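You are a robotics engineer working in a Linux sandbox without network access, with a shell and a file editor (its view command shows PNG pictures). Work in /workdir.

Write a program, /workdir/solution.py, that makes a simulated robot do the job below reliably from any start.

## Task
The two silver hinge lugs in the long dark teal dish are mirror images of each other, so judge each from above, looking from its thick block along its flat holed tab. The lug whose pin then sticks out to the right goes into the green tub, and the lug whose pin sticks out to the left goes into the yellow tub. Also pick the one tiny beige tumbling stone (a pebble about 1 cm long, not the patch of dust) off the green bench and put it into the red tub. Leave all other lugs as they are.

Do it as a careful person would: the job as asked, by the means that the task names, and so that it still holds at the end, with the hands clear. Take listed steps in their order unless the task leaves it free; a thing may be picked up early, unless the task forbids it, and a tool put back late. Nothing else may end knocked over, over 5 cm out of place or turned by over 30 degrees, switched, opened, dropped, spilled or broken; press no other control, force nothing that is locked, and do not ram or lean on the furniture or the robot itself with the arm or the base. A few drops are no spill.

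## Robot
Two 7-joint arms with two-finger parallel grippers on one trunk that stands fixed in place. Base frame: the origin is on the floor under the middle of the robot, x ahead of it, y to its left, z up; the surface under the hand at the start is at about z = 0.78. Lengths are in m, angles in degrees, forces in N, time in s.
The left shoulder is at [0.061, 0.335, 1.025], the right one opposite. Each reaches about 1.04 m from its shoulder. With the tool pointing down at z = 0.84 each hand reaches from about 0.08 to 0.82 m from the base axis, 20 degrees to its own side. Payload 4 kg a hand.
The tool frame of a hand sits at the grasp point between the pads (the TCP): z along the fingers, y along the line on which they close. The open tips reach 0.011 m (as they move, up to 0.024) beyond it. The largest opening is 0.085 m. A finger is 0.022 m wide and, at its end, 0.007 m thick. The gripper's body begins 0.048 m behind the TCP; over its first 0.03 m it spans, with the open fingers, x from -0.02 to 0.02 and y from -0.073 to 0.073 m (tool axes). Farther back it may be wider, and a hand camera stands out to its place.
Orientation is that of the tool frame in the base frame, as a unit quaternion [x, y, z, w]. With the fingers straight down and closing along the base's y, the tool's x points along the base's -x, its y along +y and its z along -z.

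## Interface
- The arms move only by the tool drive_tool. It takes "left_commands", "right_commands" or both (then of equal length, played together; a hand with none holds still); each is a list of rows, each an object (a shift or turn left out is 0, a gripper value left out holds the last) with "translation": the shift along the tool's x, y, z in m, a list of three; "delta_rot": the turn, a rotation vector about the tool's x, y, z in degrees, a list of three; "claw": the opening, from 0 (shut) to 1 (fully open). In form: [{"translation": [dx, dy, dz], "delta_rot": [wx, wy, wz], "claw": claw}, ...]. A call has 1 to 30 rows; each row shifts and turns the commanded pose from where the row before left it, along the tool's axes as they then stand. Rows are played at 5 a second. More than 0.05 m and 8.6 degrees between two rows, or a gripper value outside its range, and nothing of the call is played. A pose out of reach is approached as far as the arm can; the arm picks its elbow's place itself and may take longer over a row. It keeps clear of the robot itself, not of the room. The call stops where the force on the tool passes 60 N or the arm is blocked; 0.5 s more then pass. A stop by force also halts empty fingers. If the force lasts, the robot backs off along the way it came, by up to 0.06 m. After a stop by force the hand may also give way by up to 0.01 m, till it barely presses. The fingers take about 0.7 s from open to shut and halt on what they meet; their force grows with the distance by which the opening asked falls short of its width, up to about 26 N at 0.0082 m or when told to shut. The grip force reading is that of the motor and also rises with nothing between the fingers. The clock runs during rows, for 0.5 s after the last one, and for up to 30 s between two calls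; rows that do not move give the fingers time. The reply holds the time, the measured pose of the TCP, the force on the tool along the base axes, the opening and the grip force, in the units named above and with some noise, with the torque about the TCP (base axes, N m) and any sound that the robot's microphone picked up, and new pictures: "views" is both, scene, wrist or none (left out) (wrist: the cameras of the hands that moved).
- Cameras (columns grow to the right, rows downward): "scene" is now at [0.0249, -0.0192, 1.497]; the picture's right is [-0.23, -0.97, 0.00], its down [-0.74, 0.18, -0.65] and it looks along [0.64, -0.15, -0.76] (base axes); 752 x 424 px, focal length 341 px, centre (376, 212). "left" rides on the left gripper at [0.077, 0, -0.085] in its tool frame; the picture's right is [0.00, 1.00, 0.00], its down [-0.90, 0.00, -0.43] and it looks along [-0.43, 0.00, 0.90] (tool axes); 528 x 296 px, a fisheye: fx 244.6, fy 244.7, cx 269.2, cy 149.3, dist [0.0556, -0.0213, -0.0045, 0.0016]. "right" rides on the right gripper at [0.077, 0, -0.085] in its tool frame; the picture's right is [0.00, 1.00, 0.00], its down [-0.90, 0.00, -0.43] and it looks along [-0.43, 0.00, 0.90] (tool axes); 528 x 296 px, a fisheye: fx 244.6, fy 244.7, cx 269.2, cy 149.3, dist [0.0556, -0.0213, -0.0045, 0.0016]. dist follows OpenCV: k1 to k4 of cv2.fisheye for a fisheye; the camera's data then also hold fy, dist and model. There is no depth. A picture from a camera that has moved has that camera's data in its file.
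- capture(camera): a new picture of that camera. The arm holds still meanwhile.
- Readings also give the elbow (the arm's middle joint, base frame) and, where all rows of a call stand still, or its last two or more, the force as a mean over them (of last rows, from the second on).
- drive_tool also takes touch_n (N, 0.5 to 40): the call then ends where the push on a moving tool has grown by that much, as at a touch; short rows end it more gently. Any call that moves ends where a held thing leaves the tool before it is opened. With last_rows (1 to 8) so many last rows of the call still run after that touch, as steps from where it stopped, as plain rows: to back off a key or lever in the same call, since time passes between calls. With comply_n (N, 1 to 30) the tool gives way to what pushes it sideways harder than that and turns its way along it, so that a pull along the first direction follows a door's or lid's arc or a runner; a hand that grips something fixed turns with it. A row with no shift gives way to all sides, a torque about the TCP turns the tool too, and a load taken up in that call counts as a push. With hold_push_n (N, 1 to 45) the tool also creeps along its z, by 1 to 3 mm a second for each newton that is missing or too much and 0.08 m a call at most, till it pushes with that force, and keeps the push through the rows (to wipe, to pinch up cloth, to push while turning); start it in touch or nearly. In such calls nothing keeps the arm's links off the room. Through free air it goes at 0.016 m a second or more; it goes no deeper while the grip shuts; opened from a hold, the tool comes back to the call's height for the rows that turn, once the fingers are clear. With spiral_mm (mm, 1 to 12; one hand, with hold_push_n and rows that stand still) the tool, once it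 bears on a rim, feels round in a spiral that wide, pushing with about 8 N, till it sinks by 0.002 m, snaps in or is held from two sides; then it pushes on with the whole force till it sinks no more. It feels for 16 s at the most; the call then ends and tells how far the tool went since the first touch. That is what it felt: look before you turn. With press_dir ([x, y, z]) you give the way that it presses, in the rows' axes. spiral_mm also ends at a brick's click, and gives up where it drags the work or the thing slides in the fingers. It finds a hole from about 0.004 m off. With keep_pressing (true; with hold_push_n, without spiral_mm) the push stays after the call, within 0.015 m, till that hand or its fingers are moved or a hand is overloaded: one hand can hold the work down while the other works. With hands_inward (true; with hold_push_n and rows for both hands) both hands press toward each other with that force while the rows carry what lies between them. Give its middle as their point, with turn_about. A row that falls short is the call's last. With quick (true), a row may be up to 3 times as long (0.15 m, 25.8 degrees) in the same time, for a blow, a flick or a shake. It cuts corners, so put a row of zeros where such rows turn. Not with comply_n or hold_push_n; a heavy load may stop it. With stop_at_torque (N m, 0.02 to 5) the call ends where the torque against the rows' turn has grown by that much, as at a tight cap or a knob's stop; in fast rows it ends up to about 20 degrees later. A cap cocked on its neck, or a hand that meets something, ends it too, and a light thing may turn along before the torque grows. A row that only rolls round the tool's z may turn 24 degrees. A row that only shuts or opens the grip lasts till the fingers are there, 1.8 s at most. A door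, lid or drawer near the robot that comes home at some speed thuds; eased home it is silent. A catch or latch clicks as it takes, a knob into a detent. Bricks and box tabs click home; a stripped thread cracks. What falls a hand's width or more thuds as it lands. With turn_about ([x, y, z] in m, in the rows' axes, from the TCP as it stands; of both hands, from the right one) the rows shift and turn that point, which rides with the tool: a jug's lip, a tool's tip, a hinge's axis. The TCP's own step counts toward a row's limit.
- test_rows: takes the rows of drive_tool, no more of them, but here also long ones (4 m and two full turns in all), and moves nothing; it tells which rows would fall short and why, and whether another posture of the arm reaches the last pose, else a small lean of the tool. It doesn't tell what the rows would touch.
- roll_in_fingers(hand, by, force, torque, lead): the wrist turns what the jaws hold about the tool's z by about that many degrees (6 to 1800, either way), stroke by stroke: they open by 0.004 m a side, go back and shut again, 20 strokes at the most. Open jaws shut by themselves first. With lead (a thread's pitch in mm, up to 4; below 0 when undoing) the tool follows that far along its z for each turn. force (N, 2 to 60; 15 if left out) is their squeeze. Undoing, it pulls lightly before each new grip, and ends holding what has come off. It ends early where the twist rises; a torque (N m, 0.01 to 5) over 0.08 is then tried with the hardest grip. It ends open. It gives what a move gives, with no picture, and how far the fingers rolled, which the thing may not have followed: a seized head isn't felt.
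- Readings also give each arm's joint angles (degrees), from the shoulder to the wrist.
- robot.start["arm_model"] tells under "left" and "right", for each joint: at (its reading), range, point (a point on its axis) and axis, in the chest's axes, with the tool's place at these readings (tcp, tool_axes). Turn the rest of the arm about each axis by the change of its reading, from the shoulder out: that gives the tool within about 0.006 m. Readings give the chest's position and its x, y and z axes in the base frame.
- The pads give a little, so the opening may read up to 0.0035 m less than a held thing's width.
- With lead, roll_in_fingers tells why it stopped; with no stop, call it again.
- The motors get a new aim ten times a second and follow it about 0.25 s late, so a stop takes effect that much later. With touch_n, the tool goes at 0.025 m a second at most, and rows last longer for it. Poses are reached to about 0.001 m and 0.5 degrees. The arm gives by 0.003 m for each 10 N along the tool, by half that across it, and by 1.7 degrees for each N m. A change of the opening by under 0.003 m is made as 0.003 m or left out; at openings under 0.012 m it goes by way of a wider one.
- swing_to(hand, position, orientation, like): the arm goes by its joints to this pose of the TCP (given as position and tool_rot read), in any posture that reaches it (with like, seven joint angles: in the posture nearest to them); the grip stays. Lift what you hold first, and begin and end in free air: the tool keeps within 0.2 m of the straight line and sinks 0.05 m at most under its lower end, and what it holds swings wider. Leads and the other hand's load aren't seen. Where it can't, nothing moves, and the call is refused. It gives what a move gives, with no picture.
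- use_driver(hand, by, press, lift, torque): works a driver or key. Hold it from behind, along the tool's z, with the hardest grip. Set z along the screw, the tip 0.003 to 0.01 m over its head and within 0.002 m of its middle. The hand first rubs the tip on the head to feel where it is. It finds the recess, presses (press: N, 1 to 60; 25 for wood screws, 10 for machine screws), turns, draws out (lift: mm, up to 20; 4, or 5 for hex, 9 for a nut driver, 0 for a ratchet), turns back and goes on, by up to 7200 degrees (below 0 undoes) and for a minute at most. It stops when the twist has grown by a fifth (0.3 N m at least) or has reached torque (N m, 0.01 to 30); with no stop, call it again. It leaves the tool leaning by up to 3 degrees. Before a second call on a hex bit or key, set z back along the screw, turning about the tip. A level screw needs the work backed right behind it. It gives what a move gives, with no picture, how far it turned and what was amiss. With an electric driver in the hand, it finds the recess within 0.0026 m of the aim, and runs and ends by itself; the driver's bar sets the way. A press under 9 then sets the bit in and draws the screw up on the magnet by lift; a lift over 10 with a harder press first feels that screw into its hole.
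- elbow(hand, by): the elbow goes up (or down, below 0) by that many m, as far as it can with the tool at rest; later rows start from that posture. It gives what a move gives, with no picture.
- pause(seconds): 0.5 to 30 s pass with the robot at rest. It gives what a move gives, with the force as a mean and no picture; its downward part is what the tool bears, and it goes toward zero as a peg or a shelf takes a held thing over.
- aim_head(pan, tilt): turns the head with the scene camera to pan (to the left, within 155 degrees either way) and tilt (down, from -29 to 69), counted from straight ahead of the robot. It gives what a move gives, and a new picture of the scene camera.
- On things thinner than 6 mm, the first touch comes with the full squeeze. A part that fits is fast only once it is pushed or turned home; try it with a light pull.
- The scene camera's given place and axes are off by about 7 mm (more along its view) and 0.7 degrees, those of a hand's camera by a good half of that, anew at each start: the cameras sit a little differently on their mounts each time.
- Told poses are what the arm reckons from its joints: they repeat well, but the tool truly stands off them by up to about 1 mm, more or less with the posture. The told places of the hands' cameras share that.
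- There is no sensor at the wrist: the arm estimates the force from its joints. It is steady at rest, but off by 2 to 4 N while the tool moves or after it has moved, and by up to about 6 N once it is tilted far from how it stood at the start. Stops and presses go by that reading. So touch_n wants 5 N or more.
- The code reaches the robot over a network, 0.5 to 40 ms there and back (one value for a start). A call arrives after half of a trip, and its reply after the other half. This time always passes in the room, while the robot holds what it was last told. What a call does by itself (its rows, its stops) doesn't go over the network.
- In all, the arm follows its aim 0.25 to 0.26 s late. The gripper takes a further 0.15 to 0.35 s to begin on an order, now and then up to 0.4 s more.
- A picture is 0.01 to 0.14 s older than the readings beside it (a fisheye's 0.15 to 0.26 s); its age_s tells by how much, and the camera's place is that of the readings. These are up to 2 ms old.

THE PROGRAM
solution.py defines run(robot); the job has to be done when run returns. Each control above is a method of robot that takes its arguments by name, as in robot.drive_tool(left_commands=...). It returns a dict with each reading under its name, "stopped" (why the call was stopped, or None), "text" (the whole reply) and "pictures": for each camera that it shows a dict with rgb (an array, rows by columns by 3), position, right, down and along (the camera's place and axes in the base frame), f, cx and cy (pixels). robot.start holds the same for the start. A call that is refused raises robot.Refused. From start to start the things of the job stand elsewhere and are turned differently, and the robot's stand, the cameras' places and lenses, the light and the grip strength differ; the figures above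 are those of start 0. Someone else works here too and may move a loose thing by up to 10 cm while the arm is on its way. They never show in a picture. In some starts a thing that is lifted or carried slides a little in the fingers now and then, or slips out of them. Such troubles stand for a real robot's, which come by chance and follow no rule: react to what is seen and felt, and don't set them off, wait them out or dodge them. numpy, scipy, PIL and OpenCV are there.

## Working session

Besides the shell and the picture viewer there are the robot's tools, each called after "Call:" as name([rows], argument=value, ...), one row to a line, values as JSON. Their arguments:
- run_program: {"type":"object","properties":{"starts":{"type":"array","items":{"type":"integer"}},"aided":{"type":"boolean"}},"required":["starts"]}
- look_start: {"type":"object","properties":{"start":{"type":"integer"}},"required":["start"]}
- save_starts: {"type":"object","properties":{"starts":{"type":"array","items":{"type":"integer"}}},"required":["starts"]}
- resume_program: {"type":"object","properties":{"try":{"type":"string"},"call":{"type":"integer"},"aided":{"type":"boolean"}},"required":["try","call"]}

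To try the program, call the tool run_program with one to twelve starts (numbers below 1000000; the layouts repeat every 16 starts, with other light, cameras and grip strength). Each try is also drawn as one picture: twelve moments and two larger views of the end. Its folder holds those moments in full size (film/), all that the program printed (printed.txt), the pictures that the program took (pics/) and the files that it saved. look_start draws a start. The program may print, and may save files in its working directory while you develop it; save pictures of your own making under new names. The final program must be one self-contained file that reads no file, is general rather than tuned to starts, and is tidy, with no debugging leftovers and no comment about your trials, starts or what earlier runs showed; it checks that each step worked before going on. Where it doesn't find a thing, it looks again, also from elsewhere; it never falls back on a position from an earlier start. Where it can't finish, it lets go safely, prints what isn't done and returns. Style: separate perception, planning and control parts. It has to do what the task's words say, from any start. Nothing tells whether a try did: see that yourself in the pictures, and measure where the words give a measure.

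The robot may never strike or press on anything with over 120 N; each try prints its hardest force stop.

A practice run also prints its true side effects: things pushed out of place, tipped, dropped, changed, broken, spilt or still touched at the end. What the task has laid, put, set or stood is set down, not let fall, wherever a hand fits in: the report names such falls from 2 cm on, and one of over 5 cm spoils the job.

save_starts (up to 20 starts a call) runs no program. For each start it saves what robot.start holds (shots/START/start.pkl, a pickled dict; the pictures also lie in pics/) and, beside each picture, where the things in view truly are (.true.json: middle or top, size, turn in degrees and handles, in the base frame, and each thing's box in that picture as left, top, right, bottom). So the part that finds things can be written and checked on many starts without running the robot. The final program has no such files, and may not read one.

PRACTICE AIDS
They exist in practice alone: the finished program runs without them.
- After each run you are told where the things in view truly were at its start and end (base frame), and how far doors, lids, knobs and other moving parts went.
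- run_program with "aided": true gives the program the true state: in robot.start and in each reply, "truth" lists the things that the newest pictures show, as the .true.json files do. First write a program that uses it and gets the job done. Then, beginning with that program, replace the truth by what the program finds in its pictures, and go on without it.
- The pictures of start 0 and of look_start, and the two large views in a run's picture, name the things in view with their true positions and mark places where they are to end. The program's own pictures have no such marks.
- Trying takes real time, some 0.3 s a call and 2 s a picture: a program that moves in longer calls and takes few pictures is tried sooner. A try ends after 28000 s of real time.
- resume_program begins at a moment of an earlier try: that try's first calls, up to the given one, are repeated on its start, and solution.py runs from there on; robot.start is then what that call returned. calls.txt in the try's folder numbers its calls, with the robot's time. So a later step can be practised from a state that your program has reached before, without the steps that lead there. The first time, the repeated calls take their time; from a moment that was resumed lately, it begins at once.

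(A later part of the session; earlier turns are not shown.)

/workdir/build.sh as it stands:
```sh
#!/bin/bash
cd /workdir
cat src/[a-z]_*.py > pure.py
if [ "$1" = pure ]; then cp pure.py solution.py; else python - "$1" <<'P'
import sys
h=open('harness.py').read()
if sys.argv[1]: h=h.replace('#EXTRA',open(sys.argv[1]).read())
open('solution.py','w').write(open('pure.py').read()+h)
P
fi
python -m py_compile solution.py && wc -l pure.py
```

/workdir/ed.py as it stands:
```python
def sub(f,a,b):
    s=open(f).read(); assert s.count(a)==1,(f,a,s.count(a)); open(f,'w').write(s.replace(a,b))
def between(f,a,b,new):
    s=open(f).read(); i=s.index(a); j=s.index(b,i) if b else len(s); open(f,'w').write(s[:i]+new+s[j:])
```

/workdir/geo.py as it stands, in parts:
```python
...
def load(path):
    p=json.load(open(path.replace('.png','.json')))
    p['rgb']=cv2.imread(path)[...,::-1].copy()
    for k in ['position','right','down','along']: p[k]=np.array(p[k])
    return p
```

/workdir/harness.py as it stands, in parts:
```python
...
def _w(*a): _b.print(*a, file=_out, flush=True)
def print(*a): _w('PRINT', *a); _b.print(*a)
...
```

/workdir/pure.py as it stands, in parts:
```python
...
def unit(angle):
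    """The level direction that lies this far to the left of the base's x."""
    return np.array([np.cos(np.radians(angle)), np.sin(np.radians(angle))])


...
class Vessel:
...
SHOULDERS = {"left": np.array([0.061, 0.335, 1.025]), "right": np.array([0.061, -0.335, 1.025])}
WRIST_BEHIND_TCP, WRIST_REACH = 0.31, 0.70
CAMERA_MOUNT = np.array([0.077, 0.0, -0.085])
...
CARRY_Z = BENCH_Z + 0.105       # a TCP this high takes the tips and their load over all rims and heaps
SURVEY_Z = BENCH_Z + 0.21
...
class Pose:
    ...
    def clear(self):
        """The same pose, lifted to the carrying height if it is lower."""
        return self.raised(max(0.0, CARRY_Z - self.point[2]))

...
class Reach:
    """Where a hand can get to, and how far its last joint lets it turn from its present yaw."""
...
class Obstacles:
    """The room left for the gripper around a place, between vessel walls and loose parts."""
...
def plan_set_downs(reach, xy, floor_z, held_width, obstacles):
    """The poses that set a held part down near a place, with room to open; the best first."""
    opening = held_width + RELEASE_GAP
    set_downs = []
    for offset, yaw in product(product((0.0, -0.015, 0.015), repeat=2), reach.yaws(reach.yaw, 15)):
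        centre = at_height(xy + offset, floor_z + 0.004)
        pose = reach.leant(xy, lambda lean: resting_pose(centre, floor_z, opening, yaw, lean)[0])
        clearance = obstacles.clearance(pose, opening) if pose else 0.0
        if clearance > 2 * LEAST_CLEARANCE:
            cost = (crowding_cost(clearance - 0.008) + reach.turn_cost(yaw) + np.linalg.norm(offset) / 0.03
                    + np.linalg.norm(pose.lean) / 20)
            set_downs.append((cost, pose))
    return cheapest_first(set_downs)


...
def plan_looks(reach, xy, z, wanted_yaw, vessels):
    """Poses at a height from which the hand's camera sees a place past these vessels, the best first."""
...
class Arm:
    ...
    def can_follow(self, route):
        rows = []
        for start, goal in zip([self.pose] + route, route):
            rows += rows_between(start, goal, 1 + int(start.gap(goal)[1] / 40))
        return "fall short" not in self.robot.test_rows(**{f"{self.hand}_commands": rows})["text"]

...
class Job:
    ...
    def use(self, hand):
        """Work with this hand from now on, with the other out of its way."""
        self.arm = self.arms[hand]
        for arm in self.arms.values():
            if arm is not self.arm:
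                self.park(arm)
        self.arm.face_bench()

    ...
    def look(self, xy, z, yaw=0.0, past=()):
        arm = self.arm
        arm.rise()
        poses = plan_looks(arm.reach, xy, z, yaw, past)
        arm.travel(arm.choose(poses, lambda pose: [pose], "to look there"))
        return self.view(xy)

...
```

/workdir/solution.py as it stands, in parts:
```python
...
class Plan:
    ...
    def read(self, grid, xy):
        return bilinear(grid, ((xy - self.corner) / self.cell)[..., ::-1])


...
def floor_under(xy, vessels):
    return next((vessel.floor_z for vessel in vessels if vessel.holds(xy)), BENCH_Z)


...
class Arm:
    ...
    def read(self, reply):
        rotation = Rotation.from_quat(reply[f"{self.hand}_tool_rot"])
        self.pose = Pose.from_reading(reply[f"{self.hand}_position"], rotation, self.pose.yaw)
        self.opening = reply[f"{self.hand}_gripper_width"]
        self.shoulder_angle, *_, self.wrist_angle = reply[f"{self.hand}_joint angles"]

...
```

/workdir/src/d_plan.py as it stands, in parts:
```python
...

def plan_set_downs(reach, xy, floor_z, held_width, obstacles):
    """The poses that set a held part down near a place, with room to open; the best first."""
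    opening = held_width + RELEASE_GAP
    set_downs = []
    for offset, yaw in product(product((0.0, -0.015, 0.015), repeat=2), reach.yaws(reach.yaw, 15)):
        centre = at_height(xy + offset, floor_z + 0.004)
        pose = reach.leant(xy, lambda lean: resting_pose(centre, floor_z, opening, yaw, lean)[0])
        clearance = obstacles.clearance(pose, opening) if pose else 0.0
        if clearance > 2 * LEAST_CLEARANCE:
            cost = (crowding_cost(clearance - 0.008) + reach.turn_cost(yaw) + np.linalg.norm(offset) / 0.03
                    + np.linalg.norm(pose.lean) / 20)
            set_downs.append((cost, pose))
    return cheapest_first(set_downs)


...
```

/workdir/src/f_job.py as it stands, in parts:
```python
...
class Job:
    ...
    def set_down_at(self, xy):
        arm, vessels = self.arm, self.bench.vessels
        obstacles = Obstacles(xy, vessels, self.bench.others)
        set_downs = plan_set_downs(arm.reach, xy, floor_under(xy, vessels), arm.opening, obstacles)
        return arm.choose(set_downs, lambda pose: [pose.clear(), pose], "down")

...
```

Call:
run_program(starts=[300,301,302,303,304,305,306,307,308,309,310,311], aided=true)

```text
start 300: the program ran to its end; ended at 136 s after 107 calls; force stops 0; side effects: none; picture: runs/031_start300/film.png
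truly, at the start (base frame, m): hinge lug middle [0.605, -0.27, 0.792], turned -90.0 degrees; good tub middle [0.77, -0.13, 0.807], turned -90.0 degrees; mirrored hinge lug middle [0.615, -0.33, 0.792], turned -90.0 degrees; mirror tub middle [0.79, -0.357, 0.807], turned 45.0 degrees; scrap tub middle [0.575, 0.17, 0.807], turned -90.0 degrees; hinge lug middle [0.675, 0.098, 0.798], turned -35.0 degrees; hinge lug middle [0.679, 0.08, 0.793], turned -19.0 degrees; hinge lug middle [0.69, 0.037, 0.808], turned 80.0 degrees; hinge lug middle [0.676, 0.11, 0.788], turned -56.0 degrees; hinge lug middle [0.689, 0.068, 0.8], turned 131.0 degrees; pinless hinge lug middle [0.69, 0.098, 0.793], turned 93.0 degrees; hinge lug middle [0.686, 0.068, 0.79], turned -140.0 degrees; hinge lug middle [0.689, 0.133, 0.794], turned -132.0 degrees; hinge lug middle [0.688, 0.011, 0.808], turned 158.0 degrees; hinge lug middle [0.68, 0.026, 0.781], turned 114.0 degrees; hinge lug middle [0.707, 0.082, 0.808], turned 140.0 degrees
truly, at the end (base frame, m): hinge lug middle [0.763, -0.14, 0.792], turned -93.0 degrees; good tub middle [0.77, -0.13, 0.807], turned -90.0 degrees; mirrored hinge lug middle [0.801, -0.365, 0.792], turned -136.0 degrees; mirror tub middle [0.79, -0.357, 0.807], turned 45.0 degrees; tumbling stone middle [0.57, 0.169, 0.787], turned 1.0 degrees; scrap tub middle [0.575, 0.17, 0.807], turned -90.0 degrees; hinge lug middle [0.603, 0.391, 0.799], turned -160.0 degrees; hinge lug middle [0.58, 0.388, 0.788], turned 67.0 degrees; hinge lug middle [0.574, 0.468, 0.788], turned -108.0 degrees; hinge lug middle [0.584, 0.397, 0.792], turned -84.0 degrees; hinge lug middle [0.591, 0.421, 0.794], turned 119.0 degrees; hinge lug middle [0.588, 0.383, 0.794],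 turned 135.0 degrees; hinge lug middle [0.617, 0.407, 0.807], turned 88.0 degrees; hinge lug middle [0.599, 0.448, 0.79], turned 70.0 degrees; hinge lug middle [0.606, 0.413, 0.788], turned 98.0 degrees; hinge lug middle [0.599, 0.477, 0.79], turned 64.0 degrees
truly, parts that move: count key slides from 0 (shut) to 5 (open) mm: -0 at the start, -0 to -0 on the way, -0 at the end; reset key slides from 0 (shut) to 5 (open) mm: -0 at the start, -0 to -0 on the way, -0 at the end
Done: set the lug with its pin to the right down in the green tub
Done: set the lug with its pin to the left down in the yellow tub
Done: set the stone down in the red tub

start 301: the program ran to its end; ended at 142 s after 110 calls; force stops 0; side effects: none; picture: runs/031_start301/film.png
truly, at the start (base frame, m): hinge lug middle [0.605, -0.22, 0.792], turned -90.0 degrees; good tub middle [0.77, -0.08, 0.807], turned -90.0 degrees; mirrored hinge lug middle [0.615, -0.28, 0.792], turned -90.0 degrees; mirror tub middle [0.768, -0.371, 0.807], turned 121.0 degrees; scrap tub middle [0.575, 0.22, 0.807], turned -90.0 degrees; hinge lug middle [0.675, 0.148, 0.798], turned -35.0 degrees; hinge lug middle [0.676, 0.16, 0.788], turned -56.0 degrees; hinge lug middle [0.679, 0.13, 0.793], turned -19.0 degrees; hinge lug middle [0.689, 0.183, 0.794], turned -132.0 degrees; hinge lug middle [0.689, 0.118, 0.8], turned 131.0 degrees; pinless hinge lug middle [0.69, 0.148, 0.793], turned 93.0 degrees; hinge lug middle [0.701, 0.16, 0.796], turned 23.0 degrees; hinge lug middle [0.713, 0.159, 0.793], turned 137.0 degrees; hinge lug middle [0.69, 0.087, 0.808], turned 80.0 degrees; hinge lug middle [0.707, 0.132, 0.808], turned 140.0 degrees; hinge lug middle [0.686,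 0.118, 0.79], turned -140.0 degrees
truly, at the end (base frame, m): good tub middle [0.77, -0.08, 0.807], turned -90.0 degrees; mirrored hinge lug middle [0.755, -0.367, 0.792], turned 120.0 degrees; mirror tub middle [0.768, -0.371, 0.807], turned 121.0 degrees; tumbling stone middle [0.575, 0.219, 0.787], turned 159.0 degrees; scrap tub middle [0.575, 0.22, 0.807], turned -90.0 degrees; hinge lug middle [0.603, 0.441, 0.799], turned -160.0 degrees; hinge lug middle [0.58, 0.438, 0.788], turned 67.0 degrees; hinge lug middle [0.584, 0.447, 0.792], turned -84.0 degrees; hinge lug middle [0.588, 0.433, 0.794], turned 135.0 degrees; hinge lug middle [0.591, 0.471, 0.794], turned 119.0 degrees; hinge lug middle [0.617, 0.457, 0.807], turned 88.0 degrees; hinge lug middle [0.574, 0.518, 0.788], turned -108.0 degrees; hinge lug middle [0.606, 0.463, 0.788], turned 98.0 degrees; hinge lug middle [0.615, 0.428, 0.79], turned -74.0 degrees; hinge lug middle [0.627, 0.448, 0.793], turned 38.0 degrees; hinge lug middle [0.599, 0.498, 0.79], turned 70.0 degrees
truly, parts that move: count key slides from 0 (shut) to 5 (open) mm: -0 at the start, -0 to -0 on the way, -0 at the end; reset key slides from 0 (shut) to 5 (open) mm: -0 at the start, -0 to -0 on the way, -0 at the end
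Done: set the lug with its pin to the right down in the green tub
Done: set the lug with its pin to the left down in the yellow tub
Done: set the stone down in the red tub

start 302: the program ran to its end; ended at 133 s after 107 calls; force stops 0; side effects: none; picture: runs/031_start302/film.png
truly, at the start (base frame, m): hinge lug middle [0.605, -0.27, 0.792], turned -90.0 degrees; good tub middle [0.77, -0.13, 0.807], turned -90.0 degrees; mirrored hinge lug middle [0.615, -0.33, 0.792], turned -90.0 degrees; mirror tub middle [0.77, -0.31, 0.807], turned -90.0 degrees; scrap tub middle [0.575, 0.17, 0.807], turned -90.0 degrees; dark teal weighing dish middle [0.61, -0.29, 0.802], turned -90.0 degrees; hinge lug middle [0.675, 0.098, 0.798], turned -35.0 degrees; hinge lug middle [0.69, 0.037, 0.808], turned 80.0 degrees; hinge lug middle [0.679, 0.08, 0.793], turned -19.0 degrees; hinge lug middle [0.689, 0.068, 0.8], turned 131.0 degrees; hinge lug middle [0.676, 0.11, 0.788], turned -56.0 degrees; hinge lug middle [0.688, 0.011, 0.808], turned 158.0 degrees; hinge lug middle [0.68, 0.026, 0.781], turned 114.0 degrees; hinge lug middle [0.686, 0.068, 0.79], turned -140.0 degrees; hinge lug middle [0.694, 0.014, 0.802], turned 34.0 degrees; hinge lug middle [0.707, 0.082, 0.808], turned 140.0 degrees
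truly, at the end (base frame, m): good tub middle [0.77, -0.13, 0.807], turned -90.0 degrees; mirror tub middle [0.77, -0.31, 0.807], turned -90.0 degrees; tumbling stone middle [0.571, 0.17, 0.787], turned 122.0 degrees; scrap tub middle [0.575, 0.17, 0.807], turned -90.0 degrees; hinge lug middle [0.603, 0.391, 0.799], turned -160.0 degrees; hinge lug middle [0.58, 0.388, 0.788], turned 67.0 degrees; hinge lug middle [0.584, 0.397, 0.792], turned -84.0 degrees; hinge lug middle [0.574, 0.468, 0.788], turned -108.0 degrees; hinge lug middle [0.591, 0.421, 0.794], turned 119.0 degrees; hinge lug middle [0.588, 0.383, 0.794], turned 135.0 degrees; hinge lug middle [0.617, 0.407, 0.807], turned 88.0 degrees; hinge lug middle [0.599, 0.448, 0.79], turned 70.0 degrees; hinge lug middle [0.606, 0.413, 0.788], turned 98.0 degrees; hinge lug middle [0.599, 0.477, 0.79], turned 64.0 degrees; hinge lug middle [0.615, 0.378, 0.79], turned -74.0 degrees; hinge lug middle [0.627, 0.398, 0.793], turned 38.0 degrees
truly, parts that move: count key slides from 0 (shut) to 5 (open) mm: -0 at the start, -0 to -0 on the way, -0 at the end
Done: set the lug with its pin to the right down in the green tub
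Done: set the lug with its pin to the left down in the yellow tub
Done: set the stone down in the red tub

start 303: the program ran to its end; ended at 137 s after 108 calls; force stops 0; side effects: none; picture: runs/031_start303/film.png
truly, at the start (base frame, m): hinge lug middle [0.605, -0.27, 0.792], turned -90.0 degrees; good tub middle [0.77, -0.13, 0.807], turned -90.0 degrees; mirrored hinge lug middle [0.615, -0.33, 0.792], turned -90.0 degrees; mirror tub middle [0.782, -0.413, 0.807], turned 140.0 degrees; scrap tub middle [0.575, 0.17, 0.807], turned -90.0 degrees; dark teal weighing dish middle [0.61, -0.29, 0.802], turned -90.0 degrees
truly, at the end (base frame, m): good tub middle [0.77, -0.13, 0.807], turned -90.0 degrees; mirrored hinge lug middle [0.785, -0.406, 0.792], turned 137.0 degrees; mirror tub middle [0.782, -0.413, 0.807], turned 140.0 degrees; tumbling stone middle [0.572, 0.171, 0.787], turned -19.0 degrees; scrap tub middle [0.575, 0.17, 0.807], turned -90.0 degrees; hinge lug middle [0.603, 0.391, 0.799], turned -160.0 degrees; hinge lug middle [0.58, 0.388, 0.788], turned 67.0 degrees; hinge lug middle [0.574, 0.468, 0.788], turned -108.0 degrees; hinge lug middle [0.584, 0.397, 0.792], turned -84.0 degrees; hinge lug middle [0.591, 0.421, 0.794], turned 119.0 degrees; hinge lug middle [0.588, 0.383, 0.794], turned 135.0 degrees; hinge lug middle [0.617, 0.407, 0.807], turned 88.0 degrees; hinge lug middle [0.599, 0.448, 0.79], turned 70.0 degrees; hinge lug middle [0.606, 0.413, 0.788], turned 98.0 degrees; hinge lug middle [0.599, 0.477, 0.79], turned 64.0 degrees; hinge lug middle [0.615, 0.378, 0.79], turned -74.0 degrees
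truly, parts that move: count key slides from 0 (shut) to 5 (open) mm: -0 at the start, -0 to -0 on the way, -0 at the end; reset key slides from 0 (shut) to 5 (open) mm: -0 at the start, -0 to -0 on the way, -0 at the end
Done: set the lug with its pin to the right down in the green tub
Done: set the lug with its pin to the left down in the yellow tub
Done: set the stone down in the red tub

start 304: the program ran to its end; ended at 149 s after 111 calls; force stops 0; side effects: none; picture: runs/031_start304/film.png
truly, at the start (base frame, m): hinge lug middle [0.605, -0.32, 0.792], turned -90.0 degrees; good tub middle [0.77, -0.18, 0.807], turned -90.0 degrees; mirrored hinge lug middle [0.615, -0.38, 0.792], turned -90.0 degrees; mirror tub middle [0.766, -0.371, 0.807], turned -25.0 degrees; scrap tub middle [0.575, 0.12, 0.807], turned -90.0 degrees; dark teal weighing dish middle [0.61, -0.34, 0.802], turned -90.0 degrees; hinge lug middle [0.675, 0.048, 0.798], turned -35.0 degrees; hinge lug middle [0.69, -0.013, 0.808], turned 80.0 degrees; hinge lug middle [0.679, 0.03, 0.793], turned -19.0 degrees; hinge lug middle [0.689, 0.018, 0.8], turned 131.0 degrees; hinge lug middle [0.676, 0.06, 0.788], turned -56.0 degrees; hinge lug middle [0.688, -0.039, 0.808], turned 158.0 degrees; hinge lug middle [0.707, 0.032, 0.808], turned 140.0 degrees; hinge lug middle [0.686, 0.018, 0.79], turned -140.0 degrees; hinge lug middle [0.689, 0.083, 0.794], turned -132.0 degrees; hinge lug middle [0.712, -0.005, 0.803], turned 97.0 degrees
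truly, at the end (base frame, m): hinge lug middle [0.763, -0.189, 0.792], turned -92.0 degrees; good tub middle [0.77, -0.18, 0.807], turned -90.0 degrees; mirrored hinge lug middle [0.772, -0.37, 0.792], turned 164.0 degrees; mirror tub middle [0.766, -0.371, 0.807], turned -25.0 degrees; tumbling stone middle [0.571, 0.118, 0.787], turned 173.0 degrees; scrap tub middle [0.575, 0.12, 0.807], turned -90.0 degrees; hinge lug middle [0.574, 0.418, 0.788], turned -108.0 degrees; hinge lug middle [0.603, 0.341, 0.799], turned -160.0 degrees; hinge lug middle [0.591, 0.371, 0.794], turned 119.0 degrees; hinge lug middle [0.58, 0.338, 0.788], turned 67.0 degrees; hinge lug middle [0.584, 0.347, 0.792], turned -84.0 degrees; hinge lug middle [0.599, 0.427, 0.79], turned 64.0 degrees; hinge lug middle [0.599, 0.398, 0.79], turned 70.0 degrees; hinge lug middle [0.617, 0.357, 0.807], turned 88.0 degrees; dark teal weighing dish middle [0.61, -0.34, 0.802], turned -90.0 degrees; hinge lug middle [0.588, 0.333, 0.794], turned 135.0 degrees
truly, parts that move: count key slides from 0 (shut) to 5 (open) mm: -0 at the start, -0 to -0 on the way, -0 at the end
Done: set the lug with its pin to the right down in the green tub
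Done: set the lug with its pin to the left down in the yellow tub
Done: set the stone down in the red tub

start 305: the program ran to its end; ended at 132 s after 107 calls; force stops 0; side effects: none; picture: runs/031_start305/film.png
truly, at the start (base frame, m): hinge lug middle [0.605, -0.27, 0.792], turned -90.0 degrees; good tub middle [0.77, -0.13, 0.807], turned -90.0 degrees; mirrored hinge lug middle [0.615, -0.33, 0.792], turned -90.0 degrees; mirror tub middle [0.79, -0.352, 0.807], turned 80.0 degrees; scrap tub middle [0.575, 0.17, 0.807], turned -90.0 degrees; hinge lug middle [0.69, 0.037, 0.808], turned 80.0 degrees; hinge lug middle [0.679, 0.08, 0.793], turned -19.0 degrees; hinge lug middle [0.675, 0.098, 0.798], turned -35.0 degrees; hinge lug middle [0.689, 0.068, 0.8], turned 131.0 degrees; hinge lug middle [0.688, 0.011, 0.808], turned 158.0 degrees; hinge lug middle [0.68, 0.027, 0.781], turned 114.0 degrees; hinge lug middle [0.694, 0.014, 0.802], turned 34.0 degrees; hinge lug middle [0.686, 0.068, 0.79], turned -140.0 degrees; hinge lug middle [0.712, 0.045, 0.803], turned 97.0 degrees; hinge lug middle [0.707, 0.082, 0.808], turned 140.0 degrees; hinge lug middle [0.689, 0.133, 0.794], turned -132.0 degrees
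truly, at the end (base frame, m): good tub middle [0.77, -0.13, 0.807], turned -90.0 degrees; mirror tub middle [0.79, -0.352, 0.807], turned 80.0 degrees; tumbling stone middle [0.572, 0.169, 0.787], turned -79.0 degrees; scrap tub middle [0.575, 0.17, 0.807], turned -90.0 degrees; hinge lug middle [0.603, 0.391, 0.799], turned -160.0 degrees; hinge lug middle [0.58, 0.388, 0.788], turned 67.0 degrees; hinge lug middle [0.584, 0.397, 0.792], turned -84.0 degrees; hinge lug middle [0.591, 0.422, 0.794], turned 119.0 degrees; hinge lug middle [0.574, 0.468, 0.788], turned -108.0 degrees; hinge lug middle [0.588, 0.383, 0.794], turned 135.0 degrees; hinge lug middle [0.617, 0.407, 0.807], turned 88.0 degrees; hinge lug middle [0.599, 0.448, 0.79], turned 70.0 degrees; hinge lug middle [0.606, 0.413, 0.788], turned 98.0 degrees; hinge lug middle [0.599, 0.477, 0.79], turned 64.0 degrees; hinge lug middle [0.615, 0.379, 0.79], turned -74.0 degrees; hinge lug middle [0.627, 0.398, 0.793], turned 38.0 degrees
truly, parts that move: count key slides from 0 (shut) to 5 (open) mm: -0 at the start, -0 to -0 on the way, -0 at the end; reset key slides from 0 (shut) to 5 (open) mm: -0 at the start, -0 to -0 on the way, -0 at the end
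Done: set the lug with its pin to the right down in the green tub
Done: set the lug with its pin to the left down in the yellow tub
Done: set the stone down in the red tub

start 306: the program ran to its end; ended at 135 s after 112 calls; force stops 0; side effects: none; picture: runs/031_start306/film.png
truly, at the start (base frame, m): hinge lug middle [0.605, -0.22, 0.792], turned -90.0 degrees; good tub middle [0.77, -0.08, 0.807], turned -90.0 degrees; mirrored hinge lug middle [0.615, -0.28, 0.792], turned -90.0 degrees; mirror tub middle [0.792, -0.316, 0.807], turned 24.0 degrees; scrap tub middle [0.575, 0.22, 0.807], turned -90.0 degrees; dark teal weighing dish middle [0.61, -0.24, 0.802], turned -90.0 degrees; hinge lug middle [0.675, 0.148, 0.798], turned -35.0 degrees; hinge lug middle [0.679, 0.13, 0.793], turned -19.0 degrees; hinge lug middle [0.676, 0.16, 0.788], turned -56.0 degrees; hinge lug middle [0.69, 0.087, 0.808], turned 80.0 degrees; hinge lug middle [0.689, 0.118, 0.8], turned 131.0 degrees; hinge lug middle [0.689, 0.183, 0.794], turned -132.0 degrees; hinge lug middle [0.686, 0.118, 0.79], turned -140.0 degrees; hinge lug middle [0.701, 0.16, 0.796], turned 23.0 degrees; hinge lug middle [0.707, 0.132, 0.808], turned 140.0 degrees; hinge lug middle [0.688, 0.061, 0.808], turned 158.0 degrees
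truly, at the end (base frame, m): hinge lug middle [0.762, -0.09, 0.792], turned -91.0 degrees; good tub middle [0.77, -0.08, 0.807], turned -90.0 degrees; mirrored hinge lug middle [0.802, -0.322, 0.792], turned -152.0 degrees; mirror tub middle [0.792, -0.316, 0.807], turned 24.0 degrees; tumbling stone middle [0.57, 0.224, 0.787], turned 5.0 degrees; scrap tub middle [0.575, 0.22, 0.807], turned -90.0 degrees; hinge lug middle [0.603, 0.441, 0.799], turned -160.0 degrees; hinge lug middle [0.58, 0.438, 0.788], turned 67.0 degrees; hinge lug middle [0.584, 0.447, 0.792], turned -84.0 degrees; hinge lug middle [0.588, 0.433, 0.794], turned 135.0 degrees; hinge lug middle [0.591, 0.472, 0.794], turned 119.0 degrees; hinge lug middle [0.617, 0.457, 0.807], turned 88.0 degrees; hinge lug middle [0.574, 0.518, 0.788], turned -108.0 degrees; hinge lug middle [0.606, 0.463, 0.788], turned 98.0 degrees; hinge lug middle [0.615, 0.429, 0.79], turned -74.0 degrees; hinge lug middle [0.627, 0.448, 0.793], turned 38.0 degrees
truly, parts that move: count key slides from 0 (shut) to 5 (open) mm: -0 at the start, -0 to -0 on the way, -0 at the end; reset key slides from 0 (shut) to 5 (open) mm: -0 at the start, -0 to -0 on the way, -0 at the end
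Done: set the lug with its pin to the right down in the green tub
Done: set the lug with its pin to the left down in the yellow tub
Done: set the stone down in the red tub

start 307: the program ran to its end; ended at 132 s after 107 calls; force stops 0; side effects: none; picture: runs/031_start307/film.png
truly, at the start (base frame, m): hinge lug middle [0.605, -0.22, 0.792], turned -90.0 degrees; good tub middle [0.77, -0.08, 0.807], turned -90.0 degrees; mirrored hinge lug middle [0.615, -0.28, 0.792], turned -90.0 degrees; mirror tub middle [0.766, -0.304, 0.807], turned -127.0 degrees; scrap tub middle [0.575, 0.22, 0.807], turned -90.0 degrees; dark teal weighing dish middle [0.61, -0.24, 0.802], turned -90.0 degrees; hinge lug middle [0.675, 0.148, 0.798], turned -35.0 degrees; hinge lug middle [0.679, 0.13, 0.793], turned -19.0 degrees; hinge lug middle [0.69, 0.087, 0.808], turned 80.0 degrees; hinge lug middle [0.689, 0.118, 0.8], turned 131.0 degrees; hinge lug middle [0.676, 0.16, 0.788], turned -56.0 degrees; hinge lug middle [0.688, 0.061, 0.808], turned 158.0 degrees; hinge lug middle [0.686, 0.118, 0.79], turned -140.0 degrees; hinge lug middle [0.68, 0.076, 0.781], turned 114.0 degrees; hinge lug middle [0.707, 0.132, 0.808], turned 140.0 degrees; hinge lug middle [0.689, 0.183, 0.794], turned -132.0 degrees
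truly, at the end (base frame, m): hinge lug middle [0.762, -0.09, 0.792], turned -94.0 degrees; good tub middle [0.77, -0.08, 0.807], turned -90.0 degrees; mirrored hinge lug middle [0.762, -0.313, 0.792], turned -122.0 degrees; mirror tub middle [0.766, -0.304, 0.807], turned -127.0 degrees; tumbling stone middle [0.571, 0.218, 0.787], turned -4.0 degrees; scrap tub middle [0.575, 0.22, 0.807], turned -90.0 degrees; hinge lug middle [0.603, 0.441, 0.799], turned -160.0 degrees; hinge lug middle [0.58, 0.438, 0.788], turned 67.0 degrees; hinge lug middle [0.584, 0.447, 0.792], turned -84.0 degrees; hinge lug middle [0.588, 0.433, 0.794], turned 135.0 degrees; hinge lug middle [0.591, 0.471, 0.794], turned 119.0 degrees; hinge lug middle [0.617, 0.457, 0.807], turned 88.0 degrees; hinge lug middle [0.574, 0.518, 0.788], turned -108.0 degrees; hinge lug middle [0.606, 0.463, 0.788], turned 98.0 degrees; hinge lug middle [0.615, 0.428, 0.79], turned -74.0 degrees; hinge lug middle [0.599, 0.498, 0.79], turned 70.0 degrees
truly, parts that move: reset key slides from 0 (shut) to 5 (open) mm: -0 at the start, -0 to -0 on the way, -0 at the end
Done: set the lug with its pin to the right down in the green tub
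Done: set the lug with its pin to the left down in the yellow tub
Done: set the stone down in the red tub

start 308: the program ran to its end; ended at 143 s after 114 calls; force stops 0; side effects: none; picture: runs/031_start308/film.png
truly, at the start (base frame, m): hinge lug middle [0.555, -0.27, 0.792], turned -90.0 degrees; good tub middle [0.72, -0.13, 0.807], turned -90.0 degrees; mirrored hinge lug middle [0.565, -0.33, 0.792], turned -90.0 degrees; mirror tub middle [0.701, -0.301, 0.807], turned -3.0 degrees; scrap tub middle [0.525, 0.17, 0.807], turned -90.0 degrees; hinge lug middle [0.64, 0.037, 0.808], turned 80.0 degrees; hinge lug middle [0.639, 0.068, 0.8], turned 131.0 degrees; hinge lug middle [0.638, 0.011, 0.808], turned 158.0 degrees; hinge lug middle [0.629, 0.08, 0.793], turned -19.0 degrees; hinge lug middle [0.625, 0.098, 0.798], turned -35.0 degrees; hinge lug middle [0.657, 0.082, 0.808], turned 140.0 degrees; hinge lug middle [0.662, 0.045, 0.803], turned 97.0 degrees; hinge lug middle [0.662, 0.013, 0.814], turned 107.0 degrees; hinge lug middle [0.663, 0.109, 0.793], turned 137.0 degrees; hinge lug middle [0.644, 0.014, 0.802], turned 34.0 degrees; hinge lug middle [0.636, 0.068, 0.79], turned -140.0 degrees
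truly, at the end (base frame, m): hinge lug middle [0.71, -0.139, 0.792], turned -91.0 degrees; good tub middle [0.72, -0.13, 0.807], turned -90.0 degrees; mirrored hinge lug middle [0.69, -0.306, 0.792], turned -163.0 degrees; mirror tub middle [0.701, -0.301, 0.807], turned -3.0 degrees; tumbling stone middle [0.512, 0.092, 0.787], turned -53.0 degrees; scrap tub middle [0.517, 0.092, 0.807], turned -89.0 degrees; hinge lug middle [0.553, 0.391, 0.799], turned -160.0 degrees; hinge lug middle [0.53, 0.388, 0.788], turned 67.0 degrees; hinge lug middle [0.541, 0.421, 0.794], turned 119.0 degrees; hinge lug middle [0.534, 0.397, 0.792], turned -84.0 degrees; hinge lug middle [0.524, 0.468, 0.788], turned -108.0 degrees; hinge lug middle [0.567, 0.407, 0.807], turned 88.0 degrees; hinge lug middle [0.538, 0.383, 0.794], turned 135.0 degrees; hinge lug middle [0.549, 0.448, 0.79], turned 70.0 degrees; hinge lug middle [0.556, 0.413, 0.788], turned 98.0 degrees; hinge lug middle [0.549, 0.477, 0.79], turned 64.0 degrees
Done: set the lug with its pin to the right down in the green tub
Done: set the lug with its pin to the left down in the yellow tub
Done: set the stone down in the red tub

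start 309: the program ran to its end; ended at 131 s after 106 calls; force stops 0; side effects: none; picture: runs/031_start309/film.png
truly, at the start (base frame, m): hinge lug middle [0.555, -0.22, 0.792], turned -90.0 degrees; good tub middle [0.72, -0.08, 0.807], turned -90.0 degrees; mirrored hinge lug middle [0.565, -0.28, 0.792], turned -90.0 degrees; mirror tub middle [0.724, -0.293, 0.807], turned 155.0 degrees; scrap tub middle [0.525, 0.22, 0.807], turned -90.0 degrees; hinge lug middle [0.64, 0.087, 0.808], turned 80.0 degrees; hinge lug middle [0.629, 0.13, 0.793], turned -19.0 degrees; hinge lug middle [0.625, 0.148, 0.798], turned -35.0 degrees; hinge lug middle [0.639, 0.118, 0.8], turned 131.0 degrees; hinge lug middle [0.638, 0.061, 0.808], turned 158.0 degrees; dark teal weighing dish middle [0.56, -0.24, 0.802], turned -90.0 degrees; hinge lug middle [0.626, 0.16, 0.788], turned -56.0 degrees; hinge lug middle [0.63, 0.076, 0.781], turned 114.0 degrees; hinge lug middle [0.644, 0.064, 0.802], turned 34.0 degrees; hinge lug middle [0.662, 0.095, 0.803], turned 97.0 degrees; hinge lug middle [0.657, 0.132, 0.808], turned 140.0 degrees
truly, at the end (base frame, m): hinge lug middle [0.711, -0.09, 0.792], turned -91.0 degrees; good tub middle [0.72, -0.08, 0.807], turned -90.0 degrees; mirrored hinge lug middle [0.714, -0.29, 0.792], turned 166.0 degrees; mirror tub middle [0.724, -0.293, 0.807], turned 155.0 degrees; tumbling stone middle [0.521, 0.219, 0.787], turned -166.0 degrees; scrap tub middle [0.525, 0.22, 0.807], turned -90.0 degrees; hinge lug middle [0.553, 0.441, 0.799], turned -160.0 degrees; hinge lug middle [0.53, 0.438, 0.788], turned 67.0 degrees; hinge lug middle [0.534, 0.447, 0.792], turned -84.0 degrees; hinge lug middle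 [0.538, 0.433, 0.794], turned 135.0 degrees; hinge lug middle [0.567, 0.457, 0.807], turned 88.0 degrees; hinge lug middle [0.541, 0.471, 0.794], turned 119.0 degrees; hinge lug middle [0.577, 0.448, 0.793], turned 38.0 degrees; hinge lug middle [0.556, 0.463, 0.788], turned 98.0 degrees; hinge lug middle [0.565, 0.428, 0.79], turned -74.0 degrees; hinge lug middle [0.524, 0.518, 0.788], turned -108.0 degrees
truly, parts that move: count key slides from 0 (shut) to 5 (open) mm: -0 at the start, -0 to -0 on the way, -0 at the end
Done: set the lug with its pin to the right down in the green tub
Done: set the lug with its pin to the left down in the yellow tub
Done: set the stone down in the red tub

start 310: the program ran to its end; ended at 141 s after 110 calls; force stops 0; side effects: none; picture: runs/031_start310/film.png
truly, at the start (base frame, m): hinge lug middle [0.605, -0.27, 0.792], turned -90.0 degrees; good tub middle [0.77, -0.13, 0.807], turned -90.0 degrees; mirrored hinge lug middle [0.615, -0.33, 0.792], turned -90.0 degrees; mirror tub middle [0.766, -0.336, 0.807], turned -66.0 degrees; scrap tub middle [0.575, 0.17, 0.807], turned -90.0 degrees; dark teal weighing dish middle [0.61, -0.29, 0.802], turned -90.0 degrees
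truly, at the end (base frame, m): good tub middle [0.77, -0.13, 0.807], turned -90.0 degrees; mirrored hinge lug middle [0.763, -0.421, 0.792], turned 121.0 degrees; mirror tub middle [0.771, -0.428, 0.807], turned -67.0 degrees; tumbling stone middle [0.571, 0.17, 0.787], turned -25.0 degrees; scrap tub middle [0.575, 0.17, 0.807], turned -90.0 degrees; hinge lug middle [0.603, 0.391, 0.799], turned -160.0 degrees; hinge lug middle [0.58, 0.388, 0.788], turned 67.0 degrees; hinge lug middle [0.574, 0.468, 0.788], turned -108.0 degrees; hinge lug middle [0.584, 0.397, 0.792], turned -84.0 degrees; hinge lug middle [0.591, 0.421, 0.794], turned 119.0 degrees; hinge lug middle [0.588, 0.383, 0.794], turned 135.0 degrees; hinge lug middle [0.617, 0.407, 0.807], turned 88.0 degrees; hinge lug middle [0.599, 0.448, 0.79], turned 70.0 degrees; hinge lug middle [0.606, 0.413, 0.788], turned 98.0 degrees; hinge lug middle [0.599, 0.477, 0.79], turned 64.0 degrees; hinge lug middle [0.615, 0.378, 0.79], turned -74.0 degrees
truly, parts that move: count key slides from 0 (shut) to 5 (open) mm: -0 at the start, -0 to -0 on the way, -0 at the end; reset key slides from 0 (shut) to 5 (open) mm: -0 at the start, -0 to -0 on the way, -0 at the end
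Done: set the lug with its pin to the right down in the green tub
Done: set the lug with its pin to the left down in the yellow tub
Done: set the stone down in the red tub

start 311: the program ran to its end; ended at 135 s after 109 calls; force stops 0; side effects: none; picture: runs/031_start311/film.png
truly, at the start (base frame, m): hinge lug middle [0.605, -0.22, 0.792], turned -90.0 degrees; good tub middle [0.77, -0.08, 0.807], turned -90.0 degrees; mirrored hinge lug middle [0.615, -0.28, 0.792], turned -90.0 degrees; mirror tub middle [0.749, -0.292, 0.807], turned 104.0 degrees; scrap tub middle [0.575, 0.22, 0.807], turned -90.0 degrees; hinge lug middle [0.69, 0.087, 0.808], turned 80.0 degrees; hinge lug middle [0.679, 0.13, 0.793], turned -19.0 degrees; hinge lug middle [0.675, 0.148, 0.798], turned -35.0 degrees; hinge lug middle [0.689, 0.118, 0.8], turned 131.0 degrees; hinge lug middle [0.688, 0.061, 0.808], turned 158.0 degrees; hinge lug middle [0.68, 0.076, 0.781], turned 114.0 degrees; hinge lug middle [0.676, 0.16, 0.788], turned -56.0 degrees; hinge lug middle [0.694, 0.064, 0.802], turned 34.0 degrees; hinge lug middle [0.686, 0.118, 0.79], turned -140.0 degrees; dark teal weighing dish middle [0.61, -0.24, 0.802], turned -90.0 degrees; pinless hinge lug middle [0.69, 0.148, 0.793], turned 93.0 degrees
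truly, at the end (base frame, m): good tub middle [0.77, -0.08, 0.807], turned -90.0 degrees; mirror tub middle [0.749, -0.292, 0.807], turned 104.0 degrees; tumbling stone middle [0.571, 0.219, 0.787], turned 158.0 degrees; scrap tub middle [0.575, 0.22, 0.807], turned -90.0 degrees; hinge lug middle [0.603, 0.441, 0.799], turned -160.0 degrees; hinge lug middle [0.58, 0.438, 0.788], turned 67.0 degrees; hinge lug middle [0.584, 0.447, 0.792], turned -84.0 degrees; hinge lug middle [0.588, 0.433, 0.794], turned 135.0 degrees; hinge lug middle [0.591, 0.471, 0.794], turned 119.0 degrees; hinge lug middle [0.617, 0.457, 0.807], turned 88.0 degrees; hinge lug middle [0.574, 0.518, 0.788], turned -108.0 degrees; hinge lug middle [0.606, 0.463, 0.788], turned 98.0 degrees; hinge lug middle [0.615, 0.428, 0.79], turned -74.0 degrees; hinge lug middle [0.627, 0.448, 0.793], turned 38.0 degrees; hinge lug middle [0.599, 0.498, 0.79], turned 70.0 degrees; hinge lug middle [0.599, 0.527, 0.79], turned 64.0 degrees
truly, parts that move: count key slides from 0 (shut) to 5 (open) mm: -0 at the start, -0 to -0 on the way, -0 at the end; reset key slides from 0 (shut) to 5 (open) mm: -0 at the start, -0 to -0 on the way, -0 at the end
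Done: set the lug with its pin to the right down in the green tub
Done: set the lug with its pin to the left down in the yellow tub
Done: set the stone down in the red tub
```

```bash
cd /workdir && cat > x_reach.py <<'P'
def _reach_run(self):
    for hand, home, tubs in (('right', (0.61,-0.27), [('green tub',(0.77,-0.08),90),('green tub',(0.77,-0.18),90),('yellow tub',(0.79,-0.41),140),('yellow tub',(0.79,-0.32),24)]), ('left',(0.67,0.3),[('red tub',(0.575,0.12),90),('red tub',(0.525,0.22),90)])):
        self.use(hand); self.look(np.array(home), CARRY_Z); arm = self.arm
        for name, c, yaw in tubs:
            res = []
            for a in range(0, 360, 45):
                xy = np.array(c) + 0.1 * unit(a); v = [Vessel(name, xy, yaw)]
                sd = plan_set_downs(arm.reach, xy, v[0].floor_z, 0.010, Obstacles(xy, v, np.empty((0, 2))))
                out = []
                for opts, route in ((sd, lambda p: [p.clear(), p]), (plan_looks(arm.reach, xy, SURVEY_Z, 0, ()), lambda p: [p]), (plan_looks(arm.reach, xy, CARRY_Z, 0, ()), lambda p: [p])):
                    k = next((i for i, p in enumerate(opts[:12]) if arm.can_follow(route(p))), None)
                    out.append('%s/%d' % (k, len(opts)))
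                res.append('%d:%s' % (a, ','.join(out)))
            _w('REACH', name, c, ' '.join(res))
Job.run = _reach_run
P
./build.sh x_reach.py
```

```text
1448 pure.py
```

Call:
run_program(starts=[301], aided=true)

```text
start 301: the program ran to its end; ended at 28 s after 157 calls; force stops 0; side effects: none; picture: runs/032_start301/film.png
truly, at the start (base frame, m): hinge lug middle [0.605, -0.22, 0.792], turned -90.0 degrees; good tub middle [0.77, -0.08, 0.807], turned -90.0 degrees; mirrored hinge lug middle [0.615, -0.28, 0.792], turned -90.0 degrees; mirror tub middle [0.768, -0.371, 0.807], turned 121.0 degrees; scrap tub middle [0.575, 0.22, 0.807], turned -90.0 degrees; hinge lug middle [0.675, 0.148, 0.798], turned -35.0 degrees; hinge lug middle [0.676, 0.16, 0.788], turned -56.0 degrees; hinge lug middle [0.679, 0.13, 0.793], turned -19.0 degrees; hinge lug middle [0.689, 0.183, 0.794], turned -132.0 degrees; hinge lug middle [0.689, 0.118, 0.8], turned 131.0 degrees; pinless hinge lug middle [0.69, 0.148, 0.793], turned 93.0 degrees; hinge lug middle [0.701, 0.16, 0.796], turned 23.0 degrees; hinge lug middle [0.713, 0.159, 0.793], turned 137.0 degrees; hinge lug middle [0.69, 0.087, 0.808], turned 80.0 degrees; hinge lug middle [0.707, 0.132, 0.808], turned 140.0 degrees; hinge lug middle [0.686, 0.118, 0.79], turned -140.0 degrees
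truly, at the end (base frame, m): hinge lug middle [0.605, -0.22, 0.792], turned -90.0 degrees; good tub middle [0.77, -0.08, 0.807], turned -90.0 degrees; mirrored hinge lug middle [0.615, -0.28, 0.792], turned -90.0 degrees; mirror tub middle [0.768, -0.371, 0.807], turned 121.0 degrees; tumbling stone middle [0.682, 0.539, 0.783], turned -158.0 degrees; scrap tub middle [0.575, 0.22, 0.807], turned -90.0 degrees; hinge lug middle [0.753, 0.324, 0.805], turned 65.0 degrees; hinge lug middle [0.753, 0.282, 0.808], turned -12.0 degrees; hinge lug middle [0.74, 0.347, 0.796], turned 146.0 degrees; hinge lug middle [0.731, 0.322, 0.794], turned -157.0 degrees; hinge lug middle [0.73, 0.3, 0.791], turned -137.0 degrees; hinge lug middle [0.76, 0.301, 0.799], turned -83.0 degrees; hinge lug middle [0.741, 0.26, 0.795], turned -159.0 degrees; hinge lug middle [0.771, 0.294, 0.81], turned -123.0 degrees; hinge lug middle [0.741, 0.275, 0.782], turned -105.0 degrees; pinless hinge lug middle [0.768, 0.28, 0.807], turned 7.0 degrees
```

```bash
cd /workdir && grep REACH $(ls -d runs/*_start301 | tail -1)/out.txt; grep '^  test' $(ls -d runs/*_start301 | tail -1)/out.txt | sed 's/.*(row [0-9]*: //; s/;.*//' | sort | uniq -c
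```

```text
REACH green tub (0.77, -0.08) 0:0/6,0/96,0/96 45:0/6,0/96,0/96 90:0/24,0/96,0/96 135:0/92,0/96,0/96 180:0/84,0/96,0/96 225:0/84,0/96,0/96 270:0/108,0/96,0/96 315:0/18,0/96,0/96
REACH green tub (0.77, -0.18) 0:0/14,0/96,0/96 45:0/16,0/96,0/96 90:0/56,0/96,0/96 135:0/84,0/96,0/96 180:0/84,0/96,0/96 225:0/84,0/96,0/96 270:0/110,0/96,0/96 315:0/44,0/96,0/96
REACH yellow tub (0.79, -0.41) 0:0/2,0/96,0/96 45:0/20,0/96,0/96 90:0/80,0/96,0/96 135:0/74,0/96,0/96 180:0/74,0/96,0/96 225:0/82,0/96,0/96 270:0/60,0/96,0/96 315:0/6,0/96,0/96
REACH yellow tub (0.79, -0.32) 0:0/2,0/96,0/96 45:0/12,0/96,0/96 90:0/62,0/96,0/96 135:0/78,0/96,0/96 180:0/74,0/96,0/96 225:0/74,0/96,0/96 270:0/62,0/96,0/96 315:0/26,0/96,0/96
REACH red tub (0.575, 0.12) 0:0/93,0/100,0/100 45:0/93,0/100,0/100 90:0/93,0/100,0/100 135:0/93,0/100,0/100 180:0/93,0/100,0/100 225:0/93,0/100,0/100 270:0/93,0/100,0/100 315:0/93,0/100,0/100
REACH red tub (0.525, 0.22) 0:0/93,0/100,0/100 45:0/93,0/100,0/100 90:0/93,0/100,0/100 135:0/93,0/100,0/100 180:0/93,0/100,0/100 225:0/93,0/100,0/100 270:0/93,0/100,0/100 315:0/93,0/100,0/100
```

```bash
cd /workdir && ./build.sh >/dev/null && cat > /tmp/far.py <<'P'
import sys; sys.path.insert(0,'/workdir')
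from pure import *
R=Reach('right',0,-320,40)
for xy in ((0.89,-0.42),(0.89,-0.33),(0.87,-0.08),(0.87,-0.4),(0.85,-0.02)):
    xy=np.array(xy); out=[]
    for yaw in range(0,180,20):
        v=[Vessel('yellow tub',xy,yaw)]
        sd=plan_set_downs(R,xy,v[0].floor_z,0.010,Obstacles(xy,v,np.empty((0,2))))
        out.append('%d(%.0f)'%(len(sd),np.linalg.norm(sd[0].lean) if sd else -1))
    print(xy,' '.join(out))
P
python /tmp/far.py; grep -h 'VIEW' runs/0[123]*/out.txt | grep -o '\(yel\|gre\) (0\.[89][0-9]* [-0-9.]*) [-0-9]* f0\.[89]' | awk '{print $1,$2}' | sort | uniq -c | sort -k3 | tail -4
```

```text
[ 0.89 -0.42] 0(-1) 0(-1) 2(30) 6(30) 12(30) 8(30) 4(30) 2(30) 2(30)
[ 0.89 -0.33] 0(-1) 2(30) 2(30) 8(30) 8(30) 8(30) 8(30) 2(30) 2(30)
[ 0.87 -0.08] 0(-1) 0(-1) 0(-1) 0(-1) 2(33) 6(33) 6(33) 0(-1) 0(-1)
[ 0.87 -0.4 ] 2(27) 6(27) 6(27) 14(27) 20(27) 16(27) 16(27) 6(27) 2(27)
[ 0.85 -0.02] 0(-1) 0(-1) 0(-1) 0(-1) 2(33) 8(33) 8(30) 2(33) 2(30)
     10 gre (0.825
      6 gre (0.826
      2 gre (0.827
      1 gre (0.828
```

```bash
cd /workdir && for v in "0.70 (0.0,-0.015,0.015,-0.027,0.027)" "0.72 (0.0,-0.015,0.015)" "0.72 (0.0,-0.015,0.015,-0.027,0.027)"; do set -- $v; echo "== $v"; sed "s/WRIST_REACH = 0.31, 0.70/WRIST_REACH = 0.31, $1/; s/product((0.0, -0.015, 0.015), repeat=2)/product($2, repeat=2)/" pure.py > /tmp/pure_v.py; sed 's/from pure import/sys.path.insert(0,"\/tmp")\nfrom pure_v import/' /tmp/far.py > /tmp/far2.py; python /tmp/far2.py; done; python - <<'P'
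import pickle,numpy as np
m=pickle.load(open('/workdir/shots/0/start.pkl','rb'))['arm_model']['right']
p=np.array(m['point']); print(np.linalg.norm(p[3]-p[1]),np.linalg.norm(p[5]-p[3]),np.linalg.norm(np.array(m['tcp'])-p[5]))
P
```

```text
== 0.70 (0.0,-0.015,0.015,-0.027,0.027)
[ 0.89 -0.42] 0(-1) 4(33) 10(30) 16(33) 28(30) 20(33) 18(33) 12(30) 6(30)
[ 0.89 -0.33] 6(30) 12(30) 20(30) 26(30) 28(30) 28(30) 26(30) 20(30) 12(30)
[ 0.87 -0.08] 0(-1) 4(36) 0(-1) 8(33) 16(36) 22(33) 16(33) 8(33) 4(33)
[ 0.87 -0.4 ] 30(27) 26(27) 28(27) 32(27) 38(27) 34(27) 40(27) 32(27) 26(27)
[ 0.85 -0.02] 0(-1) 0(-1) 2(33) 10(33) 16(36) 24(33) 18(36) 10(33) 6(30)
== 0.72 (0.0,-0.015,0.015)
[ 0.89 -0.42] 2(27) 6(27) 10(24) 16(27) 22(27) 14(27) 14(27) 6(27) 2(27)
[ 0.89 -0.33] 10(21) 4(27) 8(27) 14(27) 18(27) 18(27) 14(27) 8(27) 4(27)
[ 0.87 -0.08] 2(30) 0(-1) 4(30) 4(30) 6(30) 12(30) 14(30) 8(30) 2(27)
[ 0.87 -0.4 ] 18(21) 24(24) 18(24) 24(24) 32(24) 30(24) 22(24) 18(24) 14(21)
[ 0.85 -0.02] 2(27) 2(30) 0(-1) 6(30) 6(30) 12(30) 14(30) 8(30) 4(30)
== 0.72 (0.0,-0.015,0.015,-0.027,0.027)
[ 0.89 -0.42] 22(27) 24(27) 30(27) 36(27) 44(27) 34(27) 36(30) 30(27) 28(27)
[ 0.89 -0.33] 44(21) 30(27) 30(27) 38(27) 34(27) 34(27) 38(27) 28(27) 30(27)
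[ 0.87 -0.08] 10(30) 6(30) 18(30) 22(33) 28(30) 30(30) 26(30) 20(30) 14(27)
[ 0.87 -0.4 ] 46(24) 52(24) 42(24) 44(24) 48(24) 50(24) 50(24) 50(24) 54(24)
[ 0.85 -0.02] 4(27) 6(30) 8(30) 18(30) 22(33) 30(30) 24(30) 20(30) 12(30)
0.42085680462599157 0.31440993941031825 0.30950014539576554
```

```bash
cd /workdir && python - <<'P'
from ed import *
d='src/d_plan.py'
sub(d,'''def plan_set_downs(reach, xy, floor_z, held_width, obstacles):
    """The poses that set a held part down near a place, with room to open; the best first."""''','''def plan_set_downs(reach, xy, spread, floor_z, held_width, obstacles):
    """The poses that set a held part down within a spread of a place, with room to open; the best first."""''')
sub(d,'product((0.0, -0.015, 0.015), repeat=2)','product((0.0, -spread, spread), repeat=2)')
f='src/f_job.py'
sub(f,'''        arm, vessels = self.arm, self.bench.vessels
        obstacles = Obstacles(xy, vessels, self.bench.others)
        set_downs = plan_set_downs(arm.reach, xy, floor_under(xy, vessels), arm.opening, obstacles)
''','''        """A pose that sets the held part down close to a place, or else a little farther off."""
        arm, vessels = self.arm, self.bench.vessels
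        obstacles, floor_z = Obstacles(xy, vessels, self.bench.others), floor_under(xy, vessels)
        set_downs = (pose for spread in (0.015, 0.027)
                     for pose in plan_set_downs(arm.reach, xy, spread, floor_z, arm.opening, obstacles))
''')
P
./build.sh pure; awk 'length>120' solution.py; python - <<'P'
import ast,re,collections
s=open('/workdir/solution.py').read(); t=ast.parse(s)
used=collections.Counter()
for n in ast.walk(t):
    if isinstance(n,ast.Name) and isinstance(n.ctx,ast.Load): used[n.id]+=1
    if isinstance(n,ast.Attribute) and isinstance(n.ctx,ast.Load): used[n.attr]+=1
defs=set()
for n in ast.walk(t):
    if isinstance(n,(ast.FunctionDef,ast.ClassDef)): defs.add(n.name)
    if isinstance(n,ast.Name) and isinstance(n.ctx,ast.Store): defs.add(n.id)
    if isinstance(n,ast.Attribute) and isinstance(n.ctx,ast.Store): defs.add(n.attr)
    if isinstance(n,ast.alias): defs.add(n.asname or n.name)
print('unused:',[d for d in defs if not used[d] and not d.startswith('_')])
for f in ast.walk(t):
    if isinstance(f,ast.FunctionDef):
        loads={n.id for n in ast.walk(f) if isinstance(n,ast.Name) and isinstance(n.ctx,ast.Load)}
        un=[a.arg for a in f.args.args if a.arg not in loads and a.arg!='self']+[n.id for n in ast.walk(f) if isinstance(n,ast.Name) and isinstance(n.ctx,ast.Store) and n.id not in loads and n.id!='_']
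        if un: print(f.name,un)
print(re.findall(r'.*\b(?:truth|open\(|pickle|imwrite|debug|trial)\b.*',s))
P
grep -n 'print(' solution.py
```

```text
1450 pure.py
unused: []
[]
1422:                print(f"{errand.label}: {setback}")
1444:                print(setback)
1446:            print(f"{'Done' if errand.done else 'NOT DONE'}: set {errand.label} down in the {errand.tub}")
```

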